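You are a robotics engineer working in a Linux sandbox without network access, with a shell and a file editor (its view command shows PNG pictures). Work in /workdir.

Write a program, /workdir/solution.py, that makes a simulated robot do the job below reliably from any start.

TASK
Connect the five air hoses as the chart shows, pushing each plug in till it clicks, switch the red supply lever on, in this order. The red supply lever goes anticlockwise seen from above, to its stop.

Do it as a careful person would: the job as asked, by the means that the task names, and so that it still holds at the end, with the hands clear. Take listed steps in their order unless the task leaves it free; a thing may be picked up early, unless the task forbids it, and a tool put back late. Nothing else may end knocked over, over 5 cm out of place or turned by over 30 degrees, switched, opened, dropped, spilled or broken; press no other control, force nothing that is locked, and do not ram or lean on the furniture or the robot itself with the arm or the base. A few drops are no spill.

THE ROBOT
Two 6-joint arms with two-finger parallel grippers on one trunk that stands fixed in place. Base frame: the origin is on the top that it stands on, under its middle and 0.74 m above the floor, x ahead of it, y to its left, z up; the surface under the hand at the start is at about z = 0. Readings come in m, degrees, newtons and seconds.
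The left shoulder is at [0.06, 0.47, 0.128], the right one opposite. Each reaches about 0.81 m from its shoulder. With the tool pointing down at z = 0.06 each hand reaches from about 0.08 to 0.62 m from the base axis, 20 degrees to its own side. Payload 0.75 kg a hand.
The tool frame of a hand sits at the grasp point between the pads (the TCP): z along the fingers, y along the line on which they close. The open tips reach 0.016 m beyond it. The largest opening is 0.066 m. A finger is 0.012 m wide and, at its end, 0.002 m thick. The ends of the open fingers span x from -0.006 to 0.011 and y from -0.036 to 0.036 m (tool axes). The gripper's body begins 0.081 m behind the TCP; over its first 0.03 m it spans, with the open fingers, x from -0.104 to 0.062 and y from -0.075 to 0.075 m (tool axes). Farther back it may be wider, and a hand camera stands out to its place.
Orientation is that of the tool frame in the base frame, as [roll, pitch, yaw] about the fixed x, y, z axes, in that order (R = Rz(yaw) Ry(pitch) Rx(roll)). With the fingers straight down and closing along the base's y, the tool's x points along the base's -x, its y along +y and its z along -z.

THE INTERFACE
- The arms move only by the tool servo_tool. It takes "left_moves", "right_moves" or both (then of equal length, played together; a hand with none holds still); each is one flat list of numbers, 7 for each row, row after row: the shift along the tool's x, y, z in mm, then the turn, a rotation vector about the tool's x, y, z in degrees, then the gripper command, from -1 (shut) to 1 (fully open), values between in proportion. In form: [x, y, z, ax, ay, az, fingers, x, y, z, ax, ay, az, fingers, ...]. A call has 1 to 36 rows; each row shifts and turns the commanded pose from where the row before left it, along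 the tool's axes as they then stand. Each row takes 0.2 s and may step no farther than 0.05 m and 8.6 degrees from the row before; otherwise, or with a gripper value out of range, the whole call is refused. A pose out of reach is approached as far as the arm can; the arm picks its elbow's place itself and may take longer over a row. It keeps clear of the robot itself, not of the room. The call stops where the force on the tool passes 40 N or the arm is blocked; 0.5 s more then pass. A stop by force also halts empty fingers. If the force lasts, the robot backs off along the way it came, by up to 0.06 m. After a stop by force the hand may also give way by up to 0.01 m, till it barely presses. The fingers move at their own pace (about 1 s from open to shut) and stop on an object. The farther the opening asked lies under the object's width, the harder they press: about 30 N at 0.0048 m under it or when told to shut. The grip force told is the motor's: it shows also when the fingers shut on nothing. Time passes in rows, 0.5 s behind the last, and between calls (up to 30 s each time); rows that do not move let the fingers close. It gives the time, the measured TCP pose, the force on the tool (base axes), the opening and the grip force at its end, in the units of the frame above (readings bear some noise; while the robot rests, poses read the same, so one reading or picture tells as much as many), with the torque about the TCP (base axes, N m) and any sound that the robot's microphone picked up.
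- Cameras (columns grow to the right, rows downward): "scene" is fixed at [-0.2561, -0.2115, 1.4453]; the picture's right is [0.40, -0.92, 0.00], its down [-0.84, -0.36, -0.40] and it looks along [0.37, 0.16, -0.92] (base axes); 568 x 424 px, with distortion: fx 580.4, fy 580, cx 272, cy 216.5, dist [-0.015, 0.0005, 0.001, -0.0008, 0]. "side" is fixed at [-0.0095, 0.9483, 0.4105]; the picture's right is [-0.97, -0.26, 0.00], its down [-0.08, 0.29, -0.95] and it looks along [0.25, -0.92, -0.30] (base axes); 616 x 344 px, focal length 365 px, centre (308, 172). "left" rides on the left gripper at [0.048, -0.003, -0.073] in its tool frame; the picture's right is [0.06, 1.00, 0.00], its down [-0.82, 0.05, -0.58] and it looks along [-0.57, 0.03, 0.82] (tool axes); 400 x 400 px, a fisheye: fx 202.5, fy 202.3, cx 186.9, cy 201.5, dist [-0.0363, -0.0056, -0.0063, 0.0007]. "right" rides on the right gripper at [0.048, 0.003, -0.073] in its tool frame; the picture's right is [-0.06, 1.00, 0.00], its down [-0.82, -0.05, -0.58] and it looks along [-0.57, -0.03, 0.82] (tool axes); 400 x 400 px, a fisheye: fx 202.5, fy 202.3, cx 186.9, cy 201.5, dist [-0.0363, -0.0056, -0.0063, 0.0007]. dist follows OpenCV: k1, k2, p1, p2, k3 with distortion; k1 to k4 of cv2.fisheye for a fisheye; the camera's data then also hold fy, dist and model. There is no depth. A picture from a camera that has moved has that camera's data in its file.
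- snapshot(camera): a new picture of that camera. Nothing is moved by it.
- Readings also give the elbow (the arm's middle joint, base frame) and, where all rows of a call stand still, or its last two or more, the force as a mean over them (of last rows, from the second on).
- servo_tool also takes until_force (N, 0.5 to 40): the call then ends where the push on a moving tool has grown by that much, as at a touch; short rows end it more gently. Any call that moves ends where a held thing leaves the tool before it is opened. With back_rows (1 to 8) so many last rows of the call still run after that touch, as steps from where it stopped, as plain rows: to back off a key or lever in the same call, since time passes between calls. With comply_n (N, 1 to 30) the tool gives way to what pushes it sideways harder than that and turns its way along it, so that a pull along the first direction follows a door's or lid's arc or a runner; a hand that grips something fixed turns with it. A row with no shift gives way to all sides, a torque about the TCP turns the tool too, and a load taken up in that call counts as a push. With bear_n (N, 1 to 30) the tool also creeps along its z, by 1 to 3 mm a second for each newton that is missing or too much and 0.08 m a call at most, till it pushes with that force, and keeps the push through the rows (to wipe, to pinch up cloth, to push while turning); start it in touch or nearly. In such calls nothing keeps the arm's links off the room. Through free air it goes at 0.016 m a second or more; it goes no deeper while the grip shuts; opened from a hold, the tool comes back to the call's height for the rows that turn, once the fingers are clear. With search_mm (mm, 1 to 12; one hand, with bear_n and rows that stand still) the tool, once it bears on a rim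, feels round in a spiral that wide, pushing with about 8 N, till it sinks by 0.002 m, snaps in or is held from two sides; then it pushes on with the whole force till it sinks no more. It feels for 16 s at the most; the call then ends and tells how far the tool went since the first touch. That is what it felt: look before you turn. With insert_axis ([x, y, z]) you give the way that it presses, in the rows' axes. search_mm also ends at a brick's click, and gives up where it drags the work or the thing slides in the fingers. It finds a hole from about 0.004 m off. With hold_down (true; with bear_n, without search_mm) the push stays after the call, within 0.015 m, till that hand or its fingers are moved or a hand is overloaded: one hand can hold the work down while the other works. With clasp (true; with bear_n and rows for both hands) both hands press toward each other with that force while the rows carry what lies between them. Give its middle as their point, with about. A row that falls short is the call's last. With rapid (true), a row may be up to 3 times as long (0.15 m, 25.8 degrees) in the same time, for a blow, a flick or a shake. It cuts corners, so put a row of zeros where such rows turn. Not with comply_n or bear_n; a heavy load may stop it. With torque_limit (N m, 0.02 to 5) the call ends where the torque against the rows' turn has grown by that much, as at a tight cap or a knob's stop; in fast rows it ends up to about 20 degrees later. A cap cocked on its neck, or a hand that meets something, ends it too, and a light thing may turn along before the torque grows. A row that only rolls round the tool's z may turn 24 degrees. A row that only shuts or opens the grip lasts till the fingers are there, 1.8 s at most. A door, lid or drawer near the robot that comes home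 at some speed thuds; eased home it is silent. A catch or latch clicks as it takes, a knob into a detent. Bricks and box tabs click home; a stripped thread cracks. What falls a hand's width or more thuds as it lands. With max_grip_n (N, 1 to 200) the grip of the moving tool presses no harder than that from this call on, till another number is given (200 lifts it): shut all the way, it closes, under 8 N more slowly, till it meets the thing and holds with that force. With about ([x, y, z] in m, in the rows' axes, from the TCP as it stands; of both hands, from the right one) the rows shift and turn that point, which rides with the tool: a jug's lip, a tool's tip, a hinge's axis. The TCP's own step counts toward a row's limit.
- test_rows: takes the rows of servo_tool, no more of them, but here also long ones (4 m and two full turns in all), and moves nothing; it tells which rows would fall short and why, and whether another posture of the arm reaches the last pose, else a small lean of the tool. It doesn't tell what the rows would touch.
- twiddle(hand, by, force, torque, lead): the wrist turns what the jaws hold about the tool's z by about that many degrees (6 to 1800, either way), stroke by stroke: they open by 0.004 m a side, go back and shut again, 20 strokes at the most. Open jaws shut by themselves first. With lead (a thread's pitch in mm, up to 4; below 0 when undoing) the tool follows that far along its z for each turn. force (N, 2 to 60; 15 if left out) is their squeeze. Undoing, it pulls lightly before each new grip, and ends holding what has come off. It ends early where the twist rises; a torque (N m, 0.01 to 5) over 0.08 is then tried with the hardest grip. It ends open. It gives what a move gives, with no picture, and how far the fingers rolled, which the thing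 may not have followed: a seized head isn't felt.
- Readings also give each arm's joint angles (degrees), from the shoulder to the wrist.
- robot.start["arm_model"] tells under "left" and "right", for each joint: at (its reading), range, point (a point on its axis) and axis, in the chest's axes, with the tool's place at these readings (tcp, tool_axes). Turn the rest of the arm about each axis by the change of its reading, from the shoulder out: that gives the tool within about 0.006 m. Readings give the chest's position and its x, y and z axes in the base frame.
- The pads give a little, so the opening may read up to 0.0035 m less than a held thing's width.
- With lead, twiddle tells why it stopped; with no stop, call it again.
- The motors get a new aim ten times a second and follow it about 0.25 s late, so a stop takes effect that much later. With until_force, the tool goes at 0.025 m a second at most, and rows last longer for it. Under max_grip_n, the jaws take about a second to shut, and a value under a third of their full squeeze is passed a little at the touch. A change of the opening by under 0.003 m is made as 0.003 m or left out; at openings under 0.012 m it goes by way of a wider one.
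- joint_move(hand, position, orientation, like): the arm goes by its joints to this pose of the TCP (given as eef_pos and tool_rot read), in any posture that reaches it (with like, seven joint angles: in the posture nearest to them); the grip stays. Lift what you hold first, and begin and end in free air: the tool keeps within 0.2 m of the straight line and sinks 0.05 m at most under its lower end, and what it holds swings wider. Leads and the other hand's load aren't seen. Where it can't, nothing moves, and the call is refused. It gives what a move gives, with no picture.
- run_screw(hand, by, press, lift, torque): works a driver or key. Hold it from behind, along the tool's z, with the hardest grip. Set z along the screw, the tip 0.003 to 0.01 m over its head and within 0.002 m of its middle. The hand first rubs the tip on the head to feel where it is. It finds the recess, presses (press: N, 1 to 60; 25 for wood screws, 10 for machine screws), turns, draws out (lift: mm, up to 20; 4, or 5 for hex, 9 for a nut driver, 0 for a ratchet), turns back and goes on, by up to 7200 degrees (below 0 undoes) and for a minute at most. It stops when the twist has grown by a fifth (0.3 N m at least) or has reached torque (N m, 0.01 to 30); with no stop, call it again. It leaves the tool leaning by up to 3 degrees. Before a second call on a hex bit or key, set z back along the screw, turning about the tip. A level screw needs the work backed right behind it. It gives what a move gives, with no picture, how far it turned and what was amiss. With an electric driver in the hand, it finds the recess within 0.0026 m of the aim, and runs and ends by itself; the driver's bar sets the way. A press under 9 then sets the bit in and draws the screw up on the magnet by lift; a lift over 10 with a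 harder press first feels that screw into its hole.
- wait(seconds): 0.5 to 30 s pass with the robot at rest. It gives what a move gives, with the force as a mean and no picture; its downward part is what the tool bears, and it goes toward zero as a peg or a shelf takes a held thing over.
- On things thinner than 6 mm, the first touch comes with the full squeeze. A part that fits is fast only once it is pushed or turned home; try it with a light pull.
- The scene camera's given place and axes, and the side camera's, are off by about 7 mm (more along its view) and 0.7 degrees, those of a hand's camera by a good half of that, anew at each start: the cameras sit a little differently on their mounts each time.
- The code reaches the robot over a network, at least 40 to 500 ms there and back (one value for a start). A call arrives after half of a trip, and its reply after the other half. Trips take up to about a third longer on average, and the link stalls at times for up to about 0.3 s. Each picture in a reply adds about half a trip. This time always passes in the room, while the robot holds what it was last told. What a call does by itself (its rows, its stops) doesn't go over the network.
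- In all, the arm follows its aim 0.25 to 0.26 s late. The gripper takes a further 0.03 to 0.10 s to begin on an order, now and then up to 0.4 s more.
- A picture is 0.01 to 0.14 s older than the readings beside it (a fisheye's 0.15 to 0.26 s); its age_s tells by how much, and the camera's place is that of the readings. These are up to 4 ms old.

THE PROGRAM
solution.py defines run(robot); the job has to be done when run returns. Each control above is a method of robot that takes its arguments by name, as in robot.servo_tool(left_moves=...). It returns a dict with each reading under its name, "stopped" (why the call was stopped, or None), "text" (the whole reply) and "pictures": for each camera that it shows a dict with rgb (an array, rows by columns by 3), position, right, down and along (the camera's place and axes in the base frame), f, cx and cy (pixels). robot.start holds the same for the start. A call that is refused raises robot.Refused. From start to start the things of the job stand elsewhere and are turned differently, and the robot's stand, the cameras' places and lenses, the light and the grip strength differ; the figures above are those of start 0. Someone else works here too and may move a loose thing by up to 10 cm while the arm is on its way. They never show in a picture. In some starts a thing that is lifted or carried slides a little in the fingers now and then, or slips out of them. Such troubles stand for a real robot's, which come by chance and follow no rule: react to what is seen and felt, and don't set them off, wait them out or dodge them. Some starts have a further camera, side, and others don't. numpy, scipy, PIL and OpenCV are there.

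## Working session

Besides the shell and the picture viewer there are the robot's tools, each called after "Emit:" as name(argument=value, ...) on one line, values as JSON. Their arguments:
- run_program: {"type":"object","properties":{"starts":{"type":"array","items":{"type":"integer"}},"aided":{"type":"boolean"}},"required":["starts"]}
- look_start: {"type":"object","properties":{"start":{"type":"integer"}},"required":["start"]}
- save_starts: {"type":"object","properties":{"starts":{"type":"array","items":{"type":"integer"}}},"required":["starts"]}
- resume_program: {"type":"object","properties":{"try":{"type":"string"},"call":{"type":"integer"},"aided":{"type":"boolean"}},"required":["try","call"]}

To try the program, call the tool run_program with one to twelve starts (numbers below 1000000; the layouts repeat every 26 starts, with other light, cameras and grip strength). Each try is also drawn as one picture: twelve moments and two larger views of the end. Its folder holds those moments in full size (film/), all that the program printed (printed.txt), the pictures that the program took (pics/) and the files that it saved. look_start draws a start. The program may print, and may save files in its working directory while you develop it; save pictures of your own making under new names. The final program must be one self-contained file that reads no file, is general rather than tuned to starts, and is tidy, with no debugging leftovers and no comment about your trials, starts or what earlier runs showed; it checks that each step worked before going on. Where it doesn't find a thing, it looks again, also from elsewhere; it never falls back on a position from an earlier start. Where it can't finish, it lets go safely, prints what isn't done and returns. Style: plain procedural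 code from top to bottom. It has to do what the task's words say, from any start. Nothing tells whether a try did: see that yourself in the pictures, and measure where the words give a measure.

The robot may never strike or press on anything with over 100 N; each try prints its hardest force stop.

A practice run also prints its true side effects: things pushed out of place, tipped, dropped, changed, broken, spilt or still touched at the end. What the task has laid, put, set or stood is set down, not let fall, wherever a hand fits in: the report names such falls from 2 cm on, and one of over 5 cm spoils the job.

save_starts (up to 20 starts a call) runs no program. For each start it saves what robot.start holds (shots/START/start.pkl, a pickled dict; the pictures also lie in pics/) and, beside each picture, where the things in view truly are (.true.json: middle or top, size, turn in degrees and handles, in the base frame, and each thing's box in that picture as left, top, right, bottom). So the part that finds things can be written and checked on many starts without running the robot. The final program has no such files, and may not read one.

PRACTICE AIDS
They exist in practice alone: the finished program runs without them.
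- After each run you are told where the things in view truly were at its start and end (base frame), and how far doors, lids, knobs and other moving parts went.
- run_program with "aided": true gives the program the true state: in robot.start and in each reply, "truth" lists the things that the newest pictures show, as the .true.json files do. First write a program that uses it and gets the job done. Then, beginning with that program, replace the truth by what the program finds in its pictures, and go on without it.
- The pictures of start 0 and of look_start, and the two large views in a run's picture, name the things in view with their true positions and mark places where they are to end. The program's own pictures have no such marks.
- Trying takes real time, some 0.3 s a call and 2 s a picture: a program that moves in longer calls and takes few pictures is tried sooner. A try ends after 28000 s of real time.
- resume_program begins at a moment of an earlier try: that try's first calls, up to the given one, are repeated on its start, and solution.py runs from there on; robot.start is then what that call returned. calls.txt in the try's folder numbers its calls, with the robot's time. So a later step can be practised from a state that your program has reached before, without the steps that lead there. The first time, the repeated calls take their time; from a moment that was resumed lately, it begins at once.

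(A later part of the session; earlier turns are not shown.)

```bash
cd /workdir && ls && python3 summ.py 027_start130
```

```text
R.pkl
ba.py
build.py
cal.pkl
cam.py
core.py
dev.py
devhelp.py
drag.pkl
drag2.pkl
drag3.pkl
e.py
e1.py
e2.py
e3.py
e4.py
e5.py
e6.py
ed.py
edge.py
edge2.py
exp.py
exp7.py
exp_resume.py
h1.txt
h2.txt
harvest.py
held.pkl
held2.pkl
j0.pkl
j12.pkl
j3.pkl
j5.pkl
kin.py
lib0.py
looks
m1.pkl
obs.pkl
pics
pics.py
plan_at.py
psim.py
replay.py
rp.py
runs
sets
shots
solution.py
src
src_016
src_020
src_021
src_021b
src_022
src_023b
src_025
src_026
src_027
src_old
start0
state.py
state2.py
states
story.py
summ.py
t1.py
t10.py
t11.py
t12.py
t13.py
t14.py
t15.py
t16.py
t17.py
t18.py
t19.py
t2.py
t20.py
t21.py
t22.py
t23.py
t24.py
t25.py
t26.py
t27.py
t28.py
t3.py
t30.py
t31.py
t32.py
t4.py
t40.py
t41.py
t42.py
t43.py
t5.py
t50.py
t51.py
t52.py
t53.py
t54.py
t55.py
t56.py
t57.py
t58.py
t59.py
t6.py
t60.py
t61.py
t62.py
t63.py
t64.py
t65.py
t66.py
t67.py
t68.py
t69.py
t7.py
t70.py
t8.py
t9.py
util.py
v
weak.pkl
== 027_start130

blu>bla #49 R red .26 .12 91 -12 20 1.7 9.2 -> .17 -.19 -63 w15.9/15.5
blu>bla #70 L green .31 -.02 -89 . 10 .7 2.0 -> P1 h85(10) P(23,16!)
blu>bla #111 L green .29 .36 12 . 10 1.4 1.4 -> S1 h125(10) P(23,16!)
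blu>bla #151 L blue .27 .06 75 . 10 .7 12.5 -> .17 .29 60
blu>red #171 R black .25 .04 92 . 10 .0 .0 -> M2 h185(10) P(23,17!)
blu>red bla>red #211 R black .29 -.30 -46 . 10 .0 .0 -> CB h225(10) P(23,16!)
blu>red #251 R red .16 -.19 -66 . 10 .3 6.1 -> CA h265(10) P(23,16!)
#291 R red .19 .12 81 . 20 .8 6.4 -> M4 h305(20) <b> P(23,16!)
red>blu #331 L blue .16 .21 101 . . .5 4.9 -> P2 h345(0) P(23,16!)
#371 L blue .19 -.11 -125 . 20 2.7 12.7 -> M1 PINNED h385(20) <b> <b> <b> <b> P(32r,14) FAIL
#419 L blue .18 -.01 -67 . 10 .0 1.0 -> M1 h433(10) <b> <b> <b> <b> P(32r,15) FAIL
red>blu #467 L blue .18 -.01 -68 . 10 .0 2.0 -> M1 w14.8/14.8 h481(10) <b> <b> P(23r,17!)
#522 L yellow .08 .03 -103 -12 10 2.8 7.0 -> .05 -.07 -139
#542 L yellow .15 .25 89 . 10 .0 .0 -> S2 h556(10) P(23,15!)
#582 L yellow .10 .09 -125 . 10 .9 .9 -> M14 h596(10) P(23,16!)..... i5=3.2#626 again 14.8 <b> <b> <b> <b> P(32r,14) i5=2.8#648 again 14.8 <b> <b> <b> <b> P(32r,15) i5=3.1#671 again 14.8 <b> <b> <b> <b> P(32r,14) i5=2.8#694.... | lever now 91.5 | All five hoses are connected and the supply is on.
```

```bash
cd /workdir && wc -l src/*.py && cat src/50_act.py
```

```text
   359 src/10_head.py
   436 src/20_vision.py
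   158 src/30_calib.py
   461 src/40_plan.py
   554 src/50_act.py
    63 src/60_lever.py
    43 src/70_main.py
  2074 total


# ---------------------------------------------------------------- looking for the plugs

def travel(job, arm, place, angles):
    """Go there over the top of everything, and round the arm's own base."""
    place, angles = np.array(place, float), np.array(angles, float)
    legs = []
    if np.linalg.norm((place - arm.place)[:2]) > 0.04 or np.abs(angles - arm.angles).max() > 25:
        start, end = (within_reach(arm, np.r_[at[:2], max(at[2], CRUISE_Z)], held)
                      for at, held in ((arm.place, arm.angles), (place, angles)))
        legs += [(np.r_[arm.place[:2], max(arm.place[2], CARRY_Z)], arm.angles, 0.03), (start, arm.angles, 0.045)]
        near, far = (np.hypot(*(at - arm.shoulder)[:2]) for at in (start, end))
        first, last = (bearing(at - arm.shoulder) for at in (start, end))
        for t, turned in ((0.25, 0.12), (0.5, 0.5), (0.75, 0.88), (1.0, 1.0)):
            at = arm.shoulder + (near + (far - near) * t) * heading(first + (last - first) * t)
            at = np.array([min(at[0], max(start[0], end[0], 0.3)), at[1], start[2] + (end[2] - start[2]) * t])
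            now = arm.angles + (angles - arm.angles) * turned + [(last - first) * (t - turned), 0, 0]
            legs.append((within_reach(arm, at, now), now, 0.045))
    return move(job, arm, *legs, (place, angles, 0.03), rest=2)


def park(job, arm):
    """Take the empty hand to its lookout."""
    arm.opening = FULL_OPENING
    for _ in range(3):
        if np.linalg.norm(arm.place - lookout(arm)) > 0.001 or arm.adrift:
            travel(job, arm, lookout(arm), (0, 0, LOOKOUT_PITCH))
            regain_command(job, arm)


def other_arm(job, arm):
    return job.arms['right' if arm.hand == 'left' else 'left']


def note_plugs(job, cam):
    """Add what a picture shows to what is known of the loose plugs and of the litter of hoses."""
    for plug in find_plugs(job, cam, [colour for colour in COLOURS if free_ports(job, colour)]):
        for colour, place in job.phantoms:
            if colour == plug.colour and np.linalg.norm(place - plug.place) < 0.02:
                plug.doubt, plug.sharpness = plug.doubt + 0.5, plug.sharpness / 3
        job.sightings.append(plug)
    job.litter = np.maximum(job.litter, sample(cam, cam['things'], bench_grid(0.004, LITTER_STEP)))
    job.plugs = []
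    for plug in sorted(job.sightings, key=lambda plug: -plug.sharpness):
        alike = sum(other.colour == plug.colour for other in job.plugs)
        if alike < len(free_ports(job, plug.colour)) and all(
                np.linalg.norm(plug.place - other.place) > (0.028 if other.colour == plug.colour else 0.01)
                for other in job.plugs):
            job.plugs.append(plug)
            plug.hose = max((other.hose for other in job.sightings if other.colour == plug.colour
                             and np.linalg.norm(other.place - plug.place) < 0.015), key=len)


def litter_at(job, points):
    cells = (points - flat(BENCH_CORNER)) / LITTER_STEP
    return map_coordinates(cv2.blur(job.litter, (15, 15)), [cells.real, cells.imag], order=1)


def traced_from(cams, end):
    """Where a hose lies on the bench, followed from one end but counted from the other."""
    trace = max((trace_hose(cam, end) for cam in cams), key=len)
    return [Record(**dict(vars(point), length=HOSE_LENGTH - point.length, yaw=point.yaw + 180))
            for point in trace[::-1] if point.place[2] < 0.015]


def follow_hoses(job, cams):
    """Where a plug or its hose has not been seen well, follow the hose from its other end."""
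    for colour in COLOURS:
        sure = [plug for plug in job.plugs if plug.colour == colour and plug.doubt < 1]
        known = anchor_of(job, colour) or next(iter(sure), None)
        if len(sure) == len(free_ports(job, colour)):
            for plug in [plug for plug in sure if len(plug.hose) < 15]:
                reached = max([point.length for point in plug.hose] + [0])
                plug.hose += [point for point in traced_from(cams, other_end(job, plug)) if point.length > reached]
        elif known and (hose := traced_from(cams, known)) and hose[0].length < 0.19:
            place = hose[0].place + (hose[0].length - COLLAR_END) * heading(hose[0].yaw)
            guess = Record(colour=colour, place=np.r_[place[:2], LYING_Z], yaw=wrapped(hose[0].yaw), hose=hose,
                           doubt=1, hidden=True)
            job.plugs = [plug for plug in job.plugs if plug.colour != colour] + sure + [guess]


def note_riders(job):
    """Pairs of colours of which the second lies across the first. A plug that only hides a hose does not count."""
    job.riders = {(plug.colour, colour) for plug in job.plugs for point in plug.hose for colour in point.under
                  if all(other.colour != colour or np.linalg.norm(point.place - other.place) > 0.025
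                         for other in job.plugs)}


def look_round(job, last):
    """Find the loose plugs, from as many places as it takes. last is the arm that is still out over the bench."""
    job.sightings, job.litter, cams = [], np.zeros(bench_grid(0, LITTER_STEP).shape[:2]), []
    views = [(last, (0.2, 0.08, 0.22), -20), (last, None, 0), (other_arm(job, last), None, 0)]
    extra = [((0.2, 0.08, 0.22), 70), ((0.29, 0.3, 0.2), 90), ((0.12, 0.17, 0.17), -100), ((0.27, 0.12, 0.17), -90),
             ((0.3, 0.42, 0.2), 0)]
    views += [(arm, place, yaw) for place, yaw in extra for arm in (other_arm(job, last), last)]
    for count, (arm, place, yaw) in enumerate(views):
        found = sum(plug.doubt < (0.5 if count < 7 else 1) for plug in job.plugs)
        if count >= 3 and found + len(job.seated) == len(PORT_Y):
            break
        if place is None:
            park(job, arm)
        else:
            park(job, other_arm(job, arm))
            arm.opening, angles = FULL_OPENING, (yaw * arm.side, 0, LOOKOUT_PITCH)
            place = np.array(place) * [1, arm.side, 1]
            place[0] = min(place[0], job.rail[0] - 0.1)
            travel(job, arm, within_reach(arm, place, angles), angles)
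        cams.append(snapshot(job, arm))
        note_plugs(job, cams[-1])
    follow_hoses(job, cams)
    note_riders(job)
    print('  look', count, ' '.join('%s(%.2f,%.2f,%d)%s' % (p.colour[:3], *p.place[:2], p.yaw, '?' * bool(p.doubt >= 0.5) + 'H' * p.hidden) for p in job.plugs), job.riders or '')  #dev


def look_closer(job, grasp):
    """The plug as seen from just above it, following it if it has been moved; None if it is gone."""
    arm, plug = grasp.arm, grasp.plug
    park(job, other_arm(job, arm))
    arm.opening = FULL_OPENING
    for height in (HOVER_Z, 0.17):
        place = np.r_[grasp.place[:2], height]
        if room_for_hand(job, place, grasp.angles, FULL_OPENING) < 0.012:
            place[2] = max(place[2], 0.125)
        travel(job, arm, within_reach(arm, place, grasp.angles), grasp.angles)
        mates = [other.place for other in job.plugs if other.colour == plug.colour and other is not plug]
        seen = [other for other in find_plugs(job, snapshot(job, arm), [plug.colour])
                if np.linalg.norm(other.place - plug.place) < (0.03 if height == HOVER_Z else 0.13)
                and all(np.linalg.norm(other.place - place) > 0.02 for place in mates)]
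        if seen:
            closest = min(seen, key=lambda other: np.linalg.norm(other.place - plug.place))
            closest.close = arm if np.linalg.norm(closest.place - plug.place) < 0.03 else None
            return closest
    return None


def best_move(job, focus):
    """The cheapest move, its plug checked from close by; None where there is nothing to be done."""
    note_lines(job)
    moves, latest = [move for plug in job.plugs for move in moves_for(job, plug, focus)], None
    for patience in range(8):
        if not any(not focus or move.plug.colour in focus and move.cost < 45 for move in moves):
            break
        best = min(moves, key=lambda move: move.cost - (1 + patience) * (move.plug is latest))
        plug = best.plug
        if best.kind == 'tug' or plug is latest and plug.close is best.grasp.arm:
            return best
        latest = look_closer(job, best.grasp)
        print('  closer', plug.colour, plug.place[:2].round(3), 'cost %.1f' % best.cost, '->', latest and (latest.place[:2].round(3), round(latest.yaw)))  #dev
        moves = [move for move in moves if move.plug is not plug or not latest and move.kind == 'tug']
        if latest:
            job.plugs = [other for other in job.plugs if other is not plug] + [latest]
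            note_lines(job)
            moves += moves_for(job, latest, focus)
        else:
            job.phantoms.append((plug.colour, plug.place))
    return None


def next_move(job):
    """Hoses tangle least when each is finished before the next is begun."""
    begun = list({plug.colour for plug in job.plugs if len(free_ports(job, plug.colour)) == 1})
    return begun and best_move(job, begun) or best_move(job, [])


# ---------------------------------------------------------------- picking, carrying and laying down

def lowest_tip(arm):
    place, axes = tool_pose(arm)
    ends = FINGER_ENDS + np.sign(FINGER_ENDS) * [0, max(arm.width / 2 - BODY_RADIUS, 0), 0]
    return (place + ends @ axes.T)[:, 2].min()


def way_down(angles):
    """The fingers go down along their own lean."""
    return tool_axes(angles)[:, 2] * [1, 1, 0] * (abs(angles[1]) > 5) - UP


def descend(job, arm, place, angles):
    """Lower the hand to a place at the bench in steps, each making up for how far it trailed the last."""
    lead = np.zeros(3)
    for height, step in ((0.028, 0.015), (0.007, 0.009), (0.0, 0.004)):
        goal = place - way_down(angles) * height
        if not move(job, arm, (goal + lead, angles, step), rest=1, until_force=25):
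            return False
        error = goal - tool_pose(arm)[0]
        lead += np.clip(error, -0.008, 0.008) if height > 0.01 else np.clip(error, -0.002, 0.002)
    if error[2] < -0.0015:
        return move(job, arm, (goal + lead, angles, 0.004), rest=1, until_force=25)
    return True


def rise(job, arm):
    place = arm.place - way_down(arm.angles) * max(CARRY_Z - arm.place[2], 0.02)
    return move(job, arm, (place, arm.angles, 0.015), rest=1)


def holding(arm):
    return 0.0125 < arm.width < 0.0215


def pick(job, grasp):
    """Take the plug from the bench and lift it. Gives what is known of it in the fingers, or None."""
    arm, angles = grasp.arm, grasp.angles
    arm.opening = grasp.opening
    if not travel(job, arm, grasp.place - way_down(angles) * 0.05, angles):
        return None
    reached = descend(job, arm, grasp.place, angles)
    print('   down', mm(tool_pose(arm)[0] - grasp.place), 'gap', mm(lowest_tip(arm)), arm.force, end=' ')  #dev
    if reached and lowest_tip(arm) < 0.0075:
        set_fingers(job, arm, 0.0)
        print('width', mm(arm.width), end=' ')  #dev
        if not holding(arm):
            set_fingers(job, arm, grasp.opening)
    place, axes = tool_pose(arm)
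    depth = (axes.T @ (grasp.plug.place - place))[2]
    backed = arm.place - 0.025 * heading(grasp.plug.yaw) + 0.01 * UP
    if grasp.plug.overhung and arm.opening == 0 and fits_at(job, arm, backed, angles):
        print('back', end=' ')  #dev
        move(job, arm, (backed, angles, 0.008))
    rise(job, arm)
    print('lifted', mm(arm.width))  #dev
    if arm.opening == 0 and holding(arm):
        return Record(arm=arm, colour=grasp.plug.colour, grasp=grasp, caught=False, clicked=False,
                      stem_first=grasp.plug.plain, numbers=np.array([GRIP_X, 0, depth, 0, angles[2], 0]))
    return None


def hose_needed(job, anchor, place, yaw):
    """The length of hose from a seated plug to a plug with this pose."""
    chord = (place + COLLAR_END * heading(yaw) - anchor.place - COLLAR_END * heading(anchor.yaw))[:2]
    bends = np.radians(np.abs([wrapped(bearing(chord) - job.rail[2] - 180), wrapped(bearing(chord) - yaw)]))
    return np.linalg.norm(chord) + BEND_RADIUS * (bends - np.sin(bends)).sum()


def carry(job, held, place, angles):
    """Carry the plug there, out round the front of the hoses that hang from the rail. If it catches, go back."""
    arm, anchor = held.arm, anchor_of(job, held.colour)

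    def clear_of_loops(at):
        height = CARRY_Z + (OVER_LOOPS_Z - CARRY_Z) * near_loops(job, flat(at), 0.04)
        return np.r_[at[:2], height]

    legs = [(clear_of_loops(arm.place), arm.angles, 0.025)]
    start, end = to_rail(job.rail, arm.place), to_rail(job.rail, place)
    for t in np.linspace(0, 1, 8)[1:-1]:
        x, y, _ = start + (end - start) * [t, min(max(t - 0.1, 0) / 0.7, 1), 0]
        now = arm.angles + (angles - arm.angles) * t
        if abs(end[1] - start[1]) > 0.06:
            loops = any(job.seated[port].colour != held.colour for port in job.seated if abs(PORT_Y[port] - y) < 0.12)
            x = min(x, LANE_X + (0.01 if loops else 0.04)) if t < 0.8 else x
        for x in sorted(np.arange(x - 0.1, PORT_X - 0.05, 0.01), key=lambda other: abs(other - x)):
            at = clear_of_loops(from_rail(job.rail, [x, y, 0]))
            yaw = now[0] + 180 * held.grasp.reversed
            if (reach_left(arm, at, now) > 0 and room_for_hand(job, at, now, 0.02) > 0.015
                    and (anchor is None or hose_needed(job, anchor, at, yaw) < HOSE_LENGTH - 0.005)):
                legs.append((at, now, 0.025))
                break
    wary = near_loops(job, flat(legs[0][0]), 0.02) > 0 and all(colour != held.colour for colour, _ in job.snags)
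    options = dict(until_force=30) if wary else {}
    held.caught = not move(job, arm, *legs, (clear_of_loops(place), angles, 0.02), rest=2, **options)
    if held.caught:
        nearest = np.argmin([np.linalg.norm(leg[0] - arm.place) for leg in legs])
        move(job, arm, *legs[nearest::-1], rest=2)
    return holding(arm) and not held.caught


def let_go(job, arm):
    set_fingers(job, arm, 0.028)
    rise(job, arm)


def lay_down(job, held, spots):
    """Set the plug down on the first of these spots that the arm can reach, else where it was taken."""
    arm = held.arm
    ways = ((spot.place, laying_angles(job, held.grasp, spot)) for spot in spots)
    place, angles = next((way for way in ways if way[1] is not None), (held.grasp.plug.place, held.grasp.angles))
    place = grip_place(place, angles)
    above = place - way_down(angles) * (CARRY_Z - place[2])
    if holding(arm) and (held.caught or not carry(job, held, above, angles)):
        place, angles = arm.place + way_down(arm.angles) * (arm.place[2] - place[2]), arm.angles
    if holding(arm):
        descend(job, arm, place, angles)
    let_go(job, arm)


def pinch_hose(job, grasp, place):
    """Shut the fingers on a hose, going lower where they have passed over it. Tells whether they hold it."""
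    arm, angles = grasp.arm, grasp.angles
    for lower in (0.0015, 0.0032):
        arm.opening = grasp.opening
        if travel(job, arm, place - way_down(angles) * 0.05, angles) and descend(job, arm, place - lower * UP, angles):
            set_fingers(job, arm, 0.0)
            print('   pinch', mm(arm.width), mm(lowest_tip(arm)), arm.force)  #dev
            if 0.0005 < arm.width < 0.007:
                return True
        let_go(job, arm)
    return False


def tug(job, grasp, pull):
    """Pinch a hose and draw it along just above the bench. Tells whether that worked."""
    arm, angles = grasp.arm, grasp.angles
    above, arm.opening = grasp.place - way_down(angles) * 0.05, FULL_OPENING
    if room_for_hand(job, above, angles, FULL_OPENING) < 0.012:
        above = within_reach(arm, np.r_[grasp.place[:2], 0.125], angles)
    travel(job, arm, above, angles)
    offset = hose_offset(job, snapshot(job, arm), grasp.plug)
    print('   hose', None if offset is None else mm(offset), hose_offset.note)  #dev
    if (offset is None or room_for_hand(job, grasp.place + offset, angles, grasp.opening) < 0.002
            or not pinch_hose(job, grasp, grasp.place + offset)):
        return False
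    legs = [(arm.place + share * pull + height * UP, angles, 0.01)
            for share, height in ((0.05, 0.02), (0.2, 0.032), (0.85, 0.032), (1, 0.008))]
    drawn = move(job, arm, *legs, rest=1, until_force=30)
    let_go(job, arm)
    return drawn


# ---------------------------------------------------------------- seating a plug

def seating_angles(job, held, port):
    """The tool's angles that put the held plug along the port, or None where the hand cannot stand so."""
    yaw, pitch = job.rail[2] - held.numbers[3], held.numbers[4]
    for spare in (0.02, 0.012, 0.003):
        lean = seating_lean(job, held.arm, port, pitch, spare)
        if lean is not None and -16 < pitch < 32:
            return np.array([yaw, lean, pitch])
    return None


def find_mouth(job, cam, port):
    """The middle of the port's mouth, corrected across the line of sight by the picture."""
    expected = port_place(job.rail, port)
    for place, _, _ in find_bores(cam, job.rail, expected, 0.007, 0.007)[:1]:
        sight = unit(place - cam['position'])
        return cam['position'] + sight * (sight @ (expected - cam['position']))
    return None


def likely_offset(misses):
    """Where to aim, from the mouth as it is seen, given where the stem has already met the port's face."""
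    spots = plane_grid(np.zeros(3), [0, 1, 0], [0, 0, 1], (-0.004, 0.0041), (-0.004, 0.0041), 0.0005).reshape(-1, 3)
    odds = 1 / (1 + (spots[:, 1] / 0.0017) ** 2 + (spots[:, 2] / 0.0024) ** 2) ** 3
    for miss in misses:
        odds *= 1 - 0.9 * np.exp(-(np.linalg.norm((spots - miss)[:, 1:], axis=1) / 0.0014) ** 4)
    return spots[((np.linalg.norm(spots[:, None] - spots, axis=2) < 0.0012) @ odds).argmax()]


def pushing_pose(job, held, depth, force, tilt):
    """Where to send the tool so that the stem's tip stands at this depth in the port and pushes with this force.

    The joints are springs, so they are commanded as far beyond as the force bends them.
    """
    arm, axis, axes = held.arm, heading(job.rail[2]), tool_axes(held.angles + [0, 0, tilt])
    tip = axes @ tip_in_tool(held)
    q = inverse(arm, held.aim + depth * axis - tip + held.lead, axes, arm.q)
    torques = forward(arm, q)[2].T @ np.r_[force * axis, np.cross(tip, force * axis)]
    place, axes, _ = forward(arm, q + torques / JOINT_STIFFNESS)
    return place, tool_angles(axes, held.angles)


def steer(job, held, depth, thrusts=((0, 0),), step=0.045):
    """Send the stem's tip to this depth, with these pairs of force and tilt in turn.

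    Leaves in held.tip where it has got to: its depth, and how far it is left of the aim and above it.
    Before the port the hand makes up for how far it trails; in the bore it follows the plug instead.
    """
    arm, rail_axes = held.arm, attitude(job.rail[2])
    through = move(job, arm, *[(*pushing_pose(job, held, depth, *thrust), step) for thrust in thrusts], rest=1)
    held.tip = (stem_tip(held) - held.aim) @ rail_axes
    error, in_free_air = np.clip(held.tip - [depth, 0, 0], -0.004, 0.004), depth < -0.002 or not holding(arm)
    if in_free_air or held.tip[0] < 0.003:
        held.lead = held.lead - rail_axes @ (error * [0.5 * in_free_air, 0.5, 0.5])
    else:
        held.aim = held.aim + rail_axes @ (error * [0, 0.3, 0.3])
    print('   press %.1f %d' % (depth * 1000, max(thrusts)[0] + 0.0), mm(held.tip), mm(held.lead), held.arm.force, mm(held.arm.width), 'SNAP' * ('snap' in job.heard), 'ROCK' * (len(thrusts) > 4))  #dev
    return through and holding(arm)


def line_up(job, held):
    """Bring the stem onto the port's axis a little before it, coming from behind as it will go on."""
    return all(steer(job, held, depth, step=0.006) for depth in (-0.04, -0.032, -0.026, -0.022, -0.019))


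def creep_up(job, held):
    """Close in on the port's face in short steps, and once more if the stem arrives off the axis."""
    for again in range(3):
        if again and not steer(job, held, -0.022, step=0.006):
            return False
        if not all(steer(job, held, depth) for depth in np.arange(-0.0155, -0.002, 0.0025)):
            return False
        if np.linalg.norm(held.tip[1:]) < 0.001:
            break
    return True


def feel_in(job, held):
    """Push the stem in, harder only as long as it gives way. Tells whether it is in the bore."""
    for depth, force, reached in ((-0.0005, 0, -1), (0.002, 0, -1), (0.004, 2, -1), (0.005, 4, 0.0015),
                                  (0.006, 8, 0.003), (0.008, 13, 0.0055)):
        if not steer(job, held, depth, [(force, 0)]) or held.tip[0] < reached:
            return False
    return True


def push_home(job, held):
    """Push in short thrusts, each harder than the last, until the plug clicks. Ends with the force eased off."""
    steady = min(23, STEADY_TORQUE / lever_arm(job, held.arm, held.port))
    rocking = [(steady, tilt) for tilt in (0, 1.5, 3, 1.5, 0, -1.5, -3, -1.5, 0)]
    for thrusts in ([(18, 0)] * 2, [(23, 0)] * 2, rocking, [(28, 0)] * 2, [(32, 0)] * 2):
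        if 'snap' not in job.heard and holding(held.arm) and 0.004 < held.tip[0] < PORT_DEPTH + 0.004:
            steer(job, held, min(held.tip[0] + 0.003, PORT_DEPTH), thrusts + [(13, 0)])
    if 'snap' in job.heard:
        held.clicked = True
        steer(job, held, held.tip[0] + 0.002, [(16, 0)])
    steer(job, held, held.tip[0] - 0.002, step=0.02)


def withdraw(job, held):
    """Draw out a plug that will not click, as a hose may be caught before it. Tells whether it has come out.

    Where that has not helped twice, the plug is left in, to be taken afresh.
    """
    if job.misses.count((held.arm.hand, held.port)) > 1 or not holding(held.arm):
        return False
    print('   WITHDRAW')  #dev
    return steer(job, held, -0.01, step=0.004) and steer(job, held, -0.04, step=0.01)


def seat(job, held, port):
    """Put the held plug into the port. Tells whether it went in; held.clicked tells whether it is home."""
    arm, mouth, misses = held.arm, port_place(job.rail, port), []
    held.port, held.aim, held.lead = port, mouth, np.array([0.002, 0.0, 0.002])
    held.angles, job.heard = seating_angles(job, held, port), ''
    if held.angles is None or not carry(job, held, mouth - 0.08 * heading(job.rail[2]), held.angles):
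        return False
    for _ in range(7):
        if not line_up(job, held):
            break
        cam = snapshot(job, arm)
        seen = see_held_plug(arm, cam, held)
        print('   held', seen, held.note, mm(held.numbers[:3]), held.numbers[3:].round(1), check_truth(job, held))  #dev
        angles = seating_angles(job, held, port)
        if not seen or angles is None:
            break
        change, held.angles = np.abs(angles - held.angles).max(), angles
        if change > 6:
            continue
        found = find_mouth(job, cam, port)
        print('   mouth', None if found is None else mm(found - port_place(job.rail, port)), mm(likely_offset(misses)))  #dev
        mouth = mouth if found is None else found
        held.aim = mouth + attitude(job.rail[2]) @ likely_offset(misses)
        if not creep_up(job, held):
            break
        if not feel_in(job, held):
            misses.append((stem_tip(held) - mouth) @ attitude(job.rail[2]))
            continue
        push_home(job, held)
        if held.clicked or held.tip[0] > 0.008:
            return held.clicked or not withdraw(job, held)
    move(job, arm, (tool_pose(arm)[0] - 0.04 * heading(job.rail[2]), held.angles, 0.01), rest=1)
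    return False


# ---------------------------------------------------------------- checking a connection

def inspect(job, held):
    """How far this plug stands out of its port, seen from just above it; None where the port is empty."""
    arm, angles = held.arm, (job.rail[2], 0, 0)
    park(job, other_arm(job, arm))
    arm.opening = FULL_OPENING
    for aside in (0.0, 0.025, -0.025):
        place = from_rail(job.rail, [PORT_X, PORT_Y[held.port] + aside, 0.115])
        travel(job, arm, within_reach(arm, place, angles), angles)
        out = standing_out(job, snapshot(job, arm), held.port)
        print('   inspect', held.port, None if out is None else mm(out), standing_out.note)  #dev
        if out is not None:
            return out
    return None


def push_again(job, held, out):
    """Take a plug afresh that stands out of its port by so much, and push it home. Tells whether one was there."""
    arm, depth, there = held.arm, max(PORT_DEPTH - out, 0.005), True
    held.numbers = np.array([GRIP_X - 0.002, 0, 0.008, 0, 10, 0])
    held.angles, job.heard = seating_angles(job, held, held.port), ''
    place = held.aim + (depth - 0.016) * heading(job.rail[2]) - tool_axes(held.angles) @ tip_in_tool(held)
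    if arm.adrift:
        regain_command(job, arm)
    arm.opening = 0.028
    if travel(job, arm, place + 0.05 * UP, held.angles) and descend(job, arm, place, held.angles):
        for short in (0.012, 0.009, 0.006, 0.003, 0.0):
            steer(job, held, depth - short)
        set_fingers(job, arm, 0.0)
        print('   again', mm(arm.width))  #dev
        there = holding(arm)
        if there and steer(job, held, depth + 0.002, [(8, 0)]):
            push_home(job, held)
    let_go(job, arm)
    return there


def secure(job, port):
    """See that the plug in this port is home, pushing it again where it is not. Strike it off where it has come out."""
    held = job.seated[port]
    out = inspect(job, held)
    for _ in range(3):
        if out is not None and (out > 0.0022 or not held.clicked):
            out = inspect(job, held) if push_again(job, held, out) else None
    if out is None:
        print('The', job.seated.pop(port).colour, 'hose has come out of', PORT_NAMES[port])
    return out is not None and out < (0.003 if held.clicked else 0.0015)


# ---------------------------------------------------------------- making a move

def firmly_held(held):
    return abs(held.numbers[0] - GRIP_X) < 0.007 and held.numbers[2] < 0.0175


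def make_move(job, move):
    """Pick the plug and seat it, or bring it to where it can be taken better."""
    grasp, arm, plug = move.grasp, move.grasp.arm, move.plug
    failure = (plug.colour, grasp.plug.place, grasp.angles)
    print('%.0f' % job.reply['time'], arm.hand, plug.colour, plug.place[:2].round(3), grasp.angles.round(), grasp.opening, 'grasp %.1f cost %.1f' % (grasp.cost, move.cost), '->', PORT_NAMES[move.port] if move.kind == 'seat' else (move.spot.place[:2].round(3), round(move.spot.yaw)) if move.kind == 'shift' else ('TUG', grasp.place[:2].round(3), move.pull[:2].round(2)), 'PINNED' * bool(pinned_length(job, plug)))  #dev
    if move.kind != 'seat':
        job.shifts.append(plug.colour)
    if move.kind == 'tug':
        park(job, other_arm(job, arm))
        if not tug(job, grasp, move.pull):
            job.failures.append(failure)
        return
    held = pick(job, grasp)
    if held is None:
        job.failures.append(failure)
        let_go(job, arm)
    elif move.kind == 'shift':
        lay_down(job, held, [move.spot])
    elif not see_held_plug(arm, snapshot(job, arm), held):
        print('   not seen', held.note)  #dev
        job.failures.append(failure)
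        lay_down(job, held, [])
    elif (firmly_held(held) or len(job.misses) > 3) and seat(job, held, move.port):
        let_go(job, arm)
        held.grasp, job.seated[move.port] = None, held
        if held.clicked or secure(job, move.port):
            print('The', plug.colour, 'hose has clicked into', PORT_NAMES[move.port])
    else:
        print('   NOT SEATED', mm(held.numbers[:3]))  #dev
        job.misses.append((arm.hand, move.port))
        lay_down(job, held, resting_places(job, plug, [plug.colour]))
    if held and held.caught:
        job.snags.append((plug.colour, plug.place))
```

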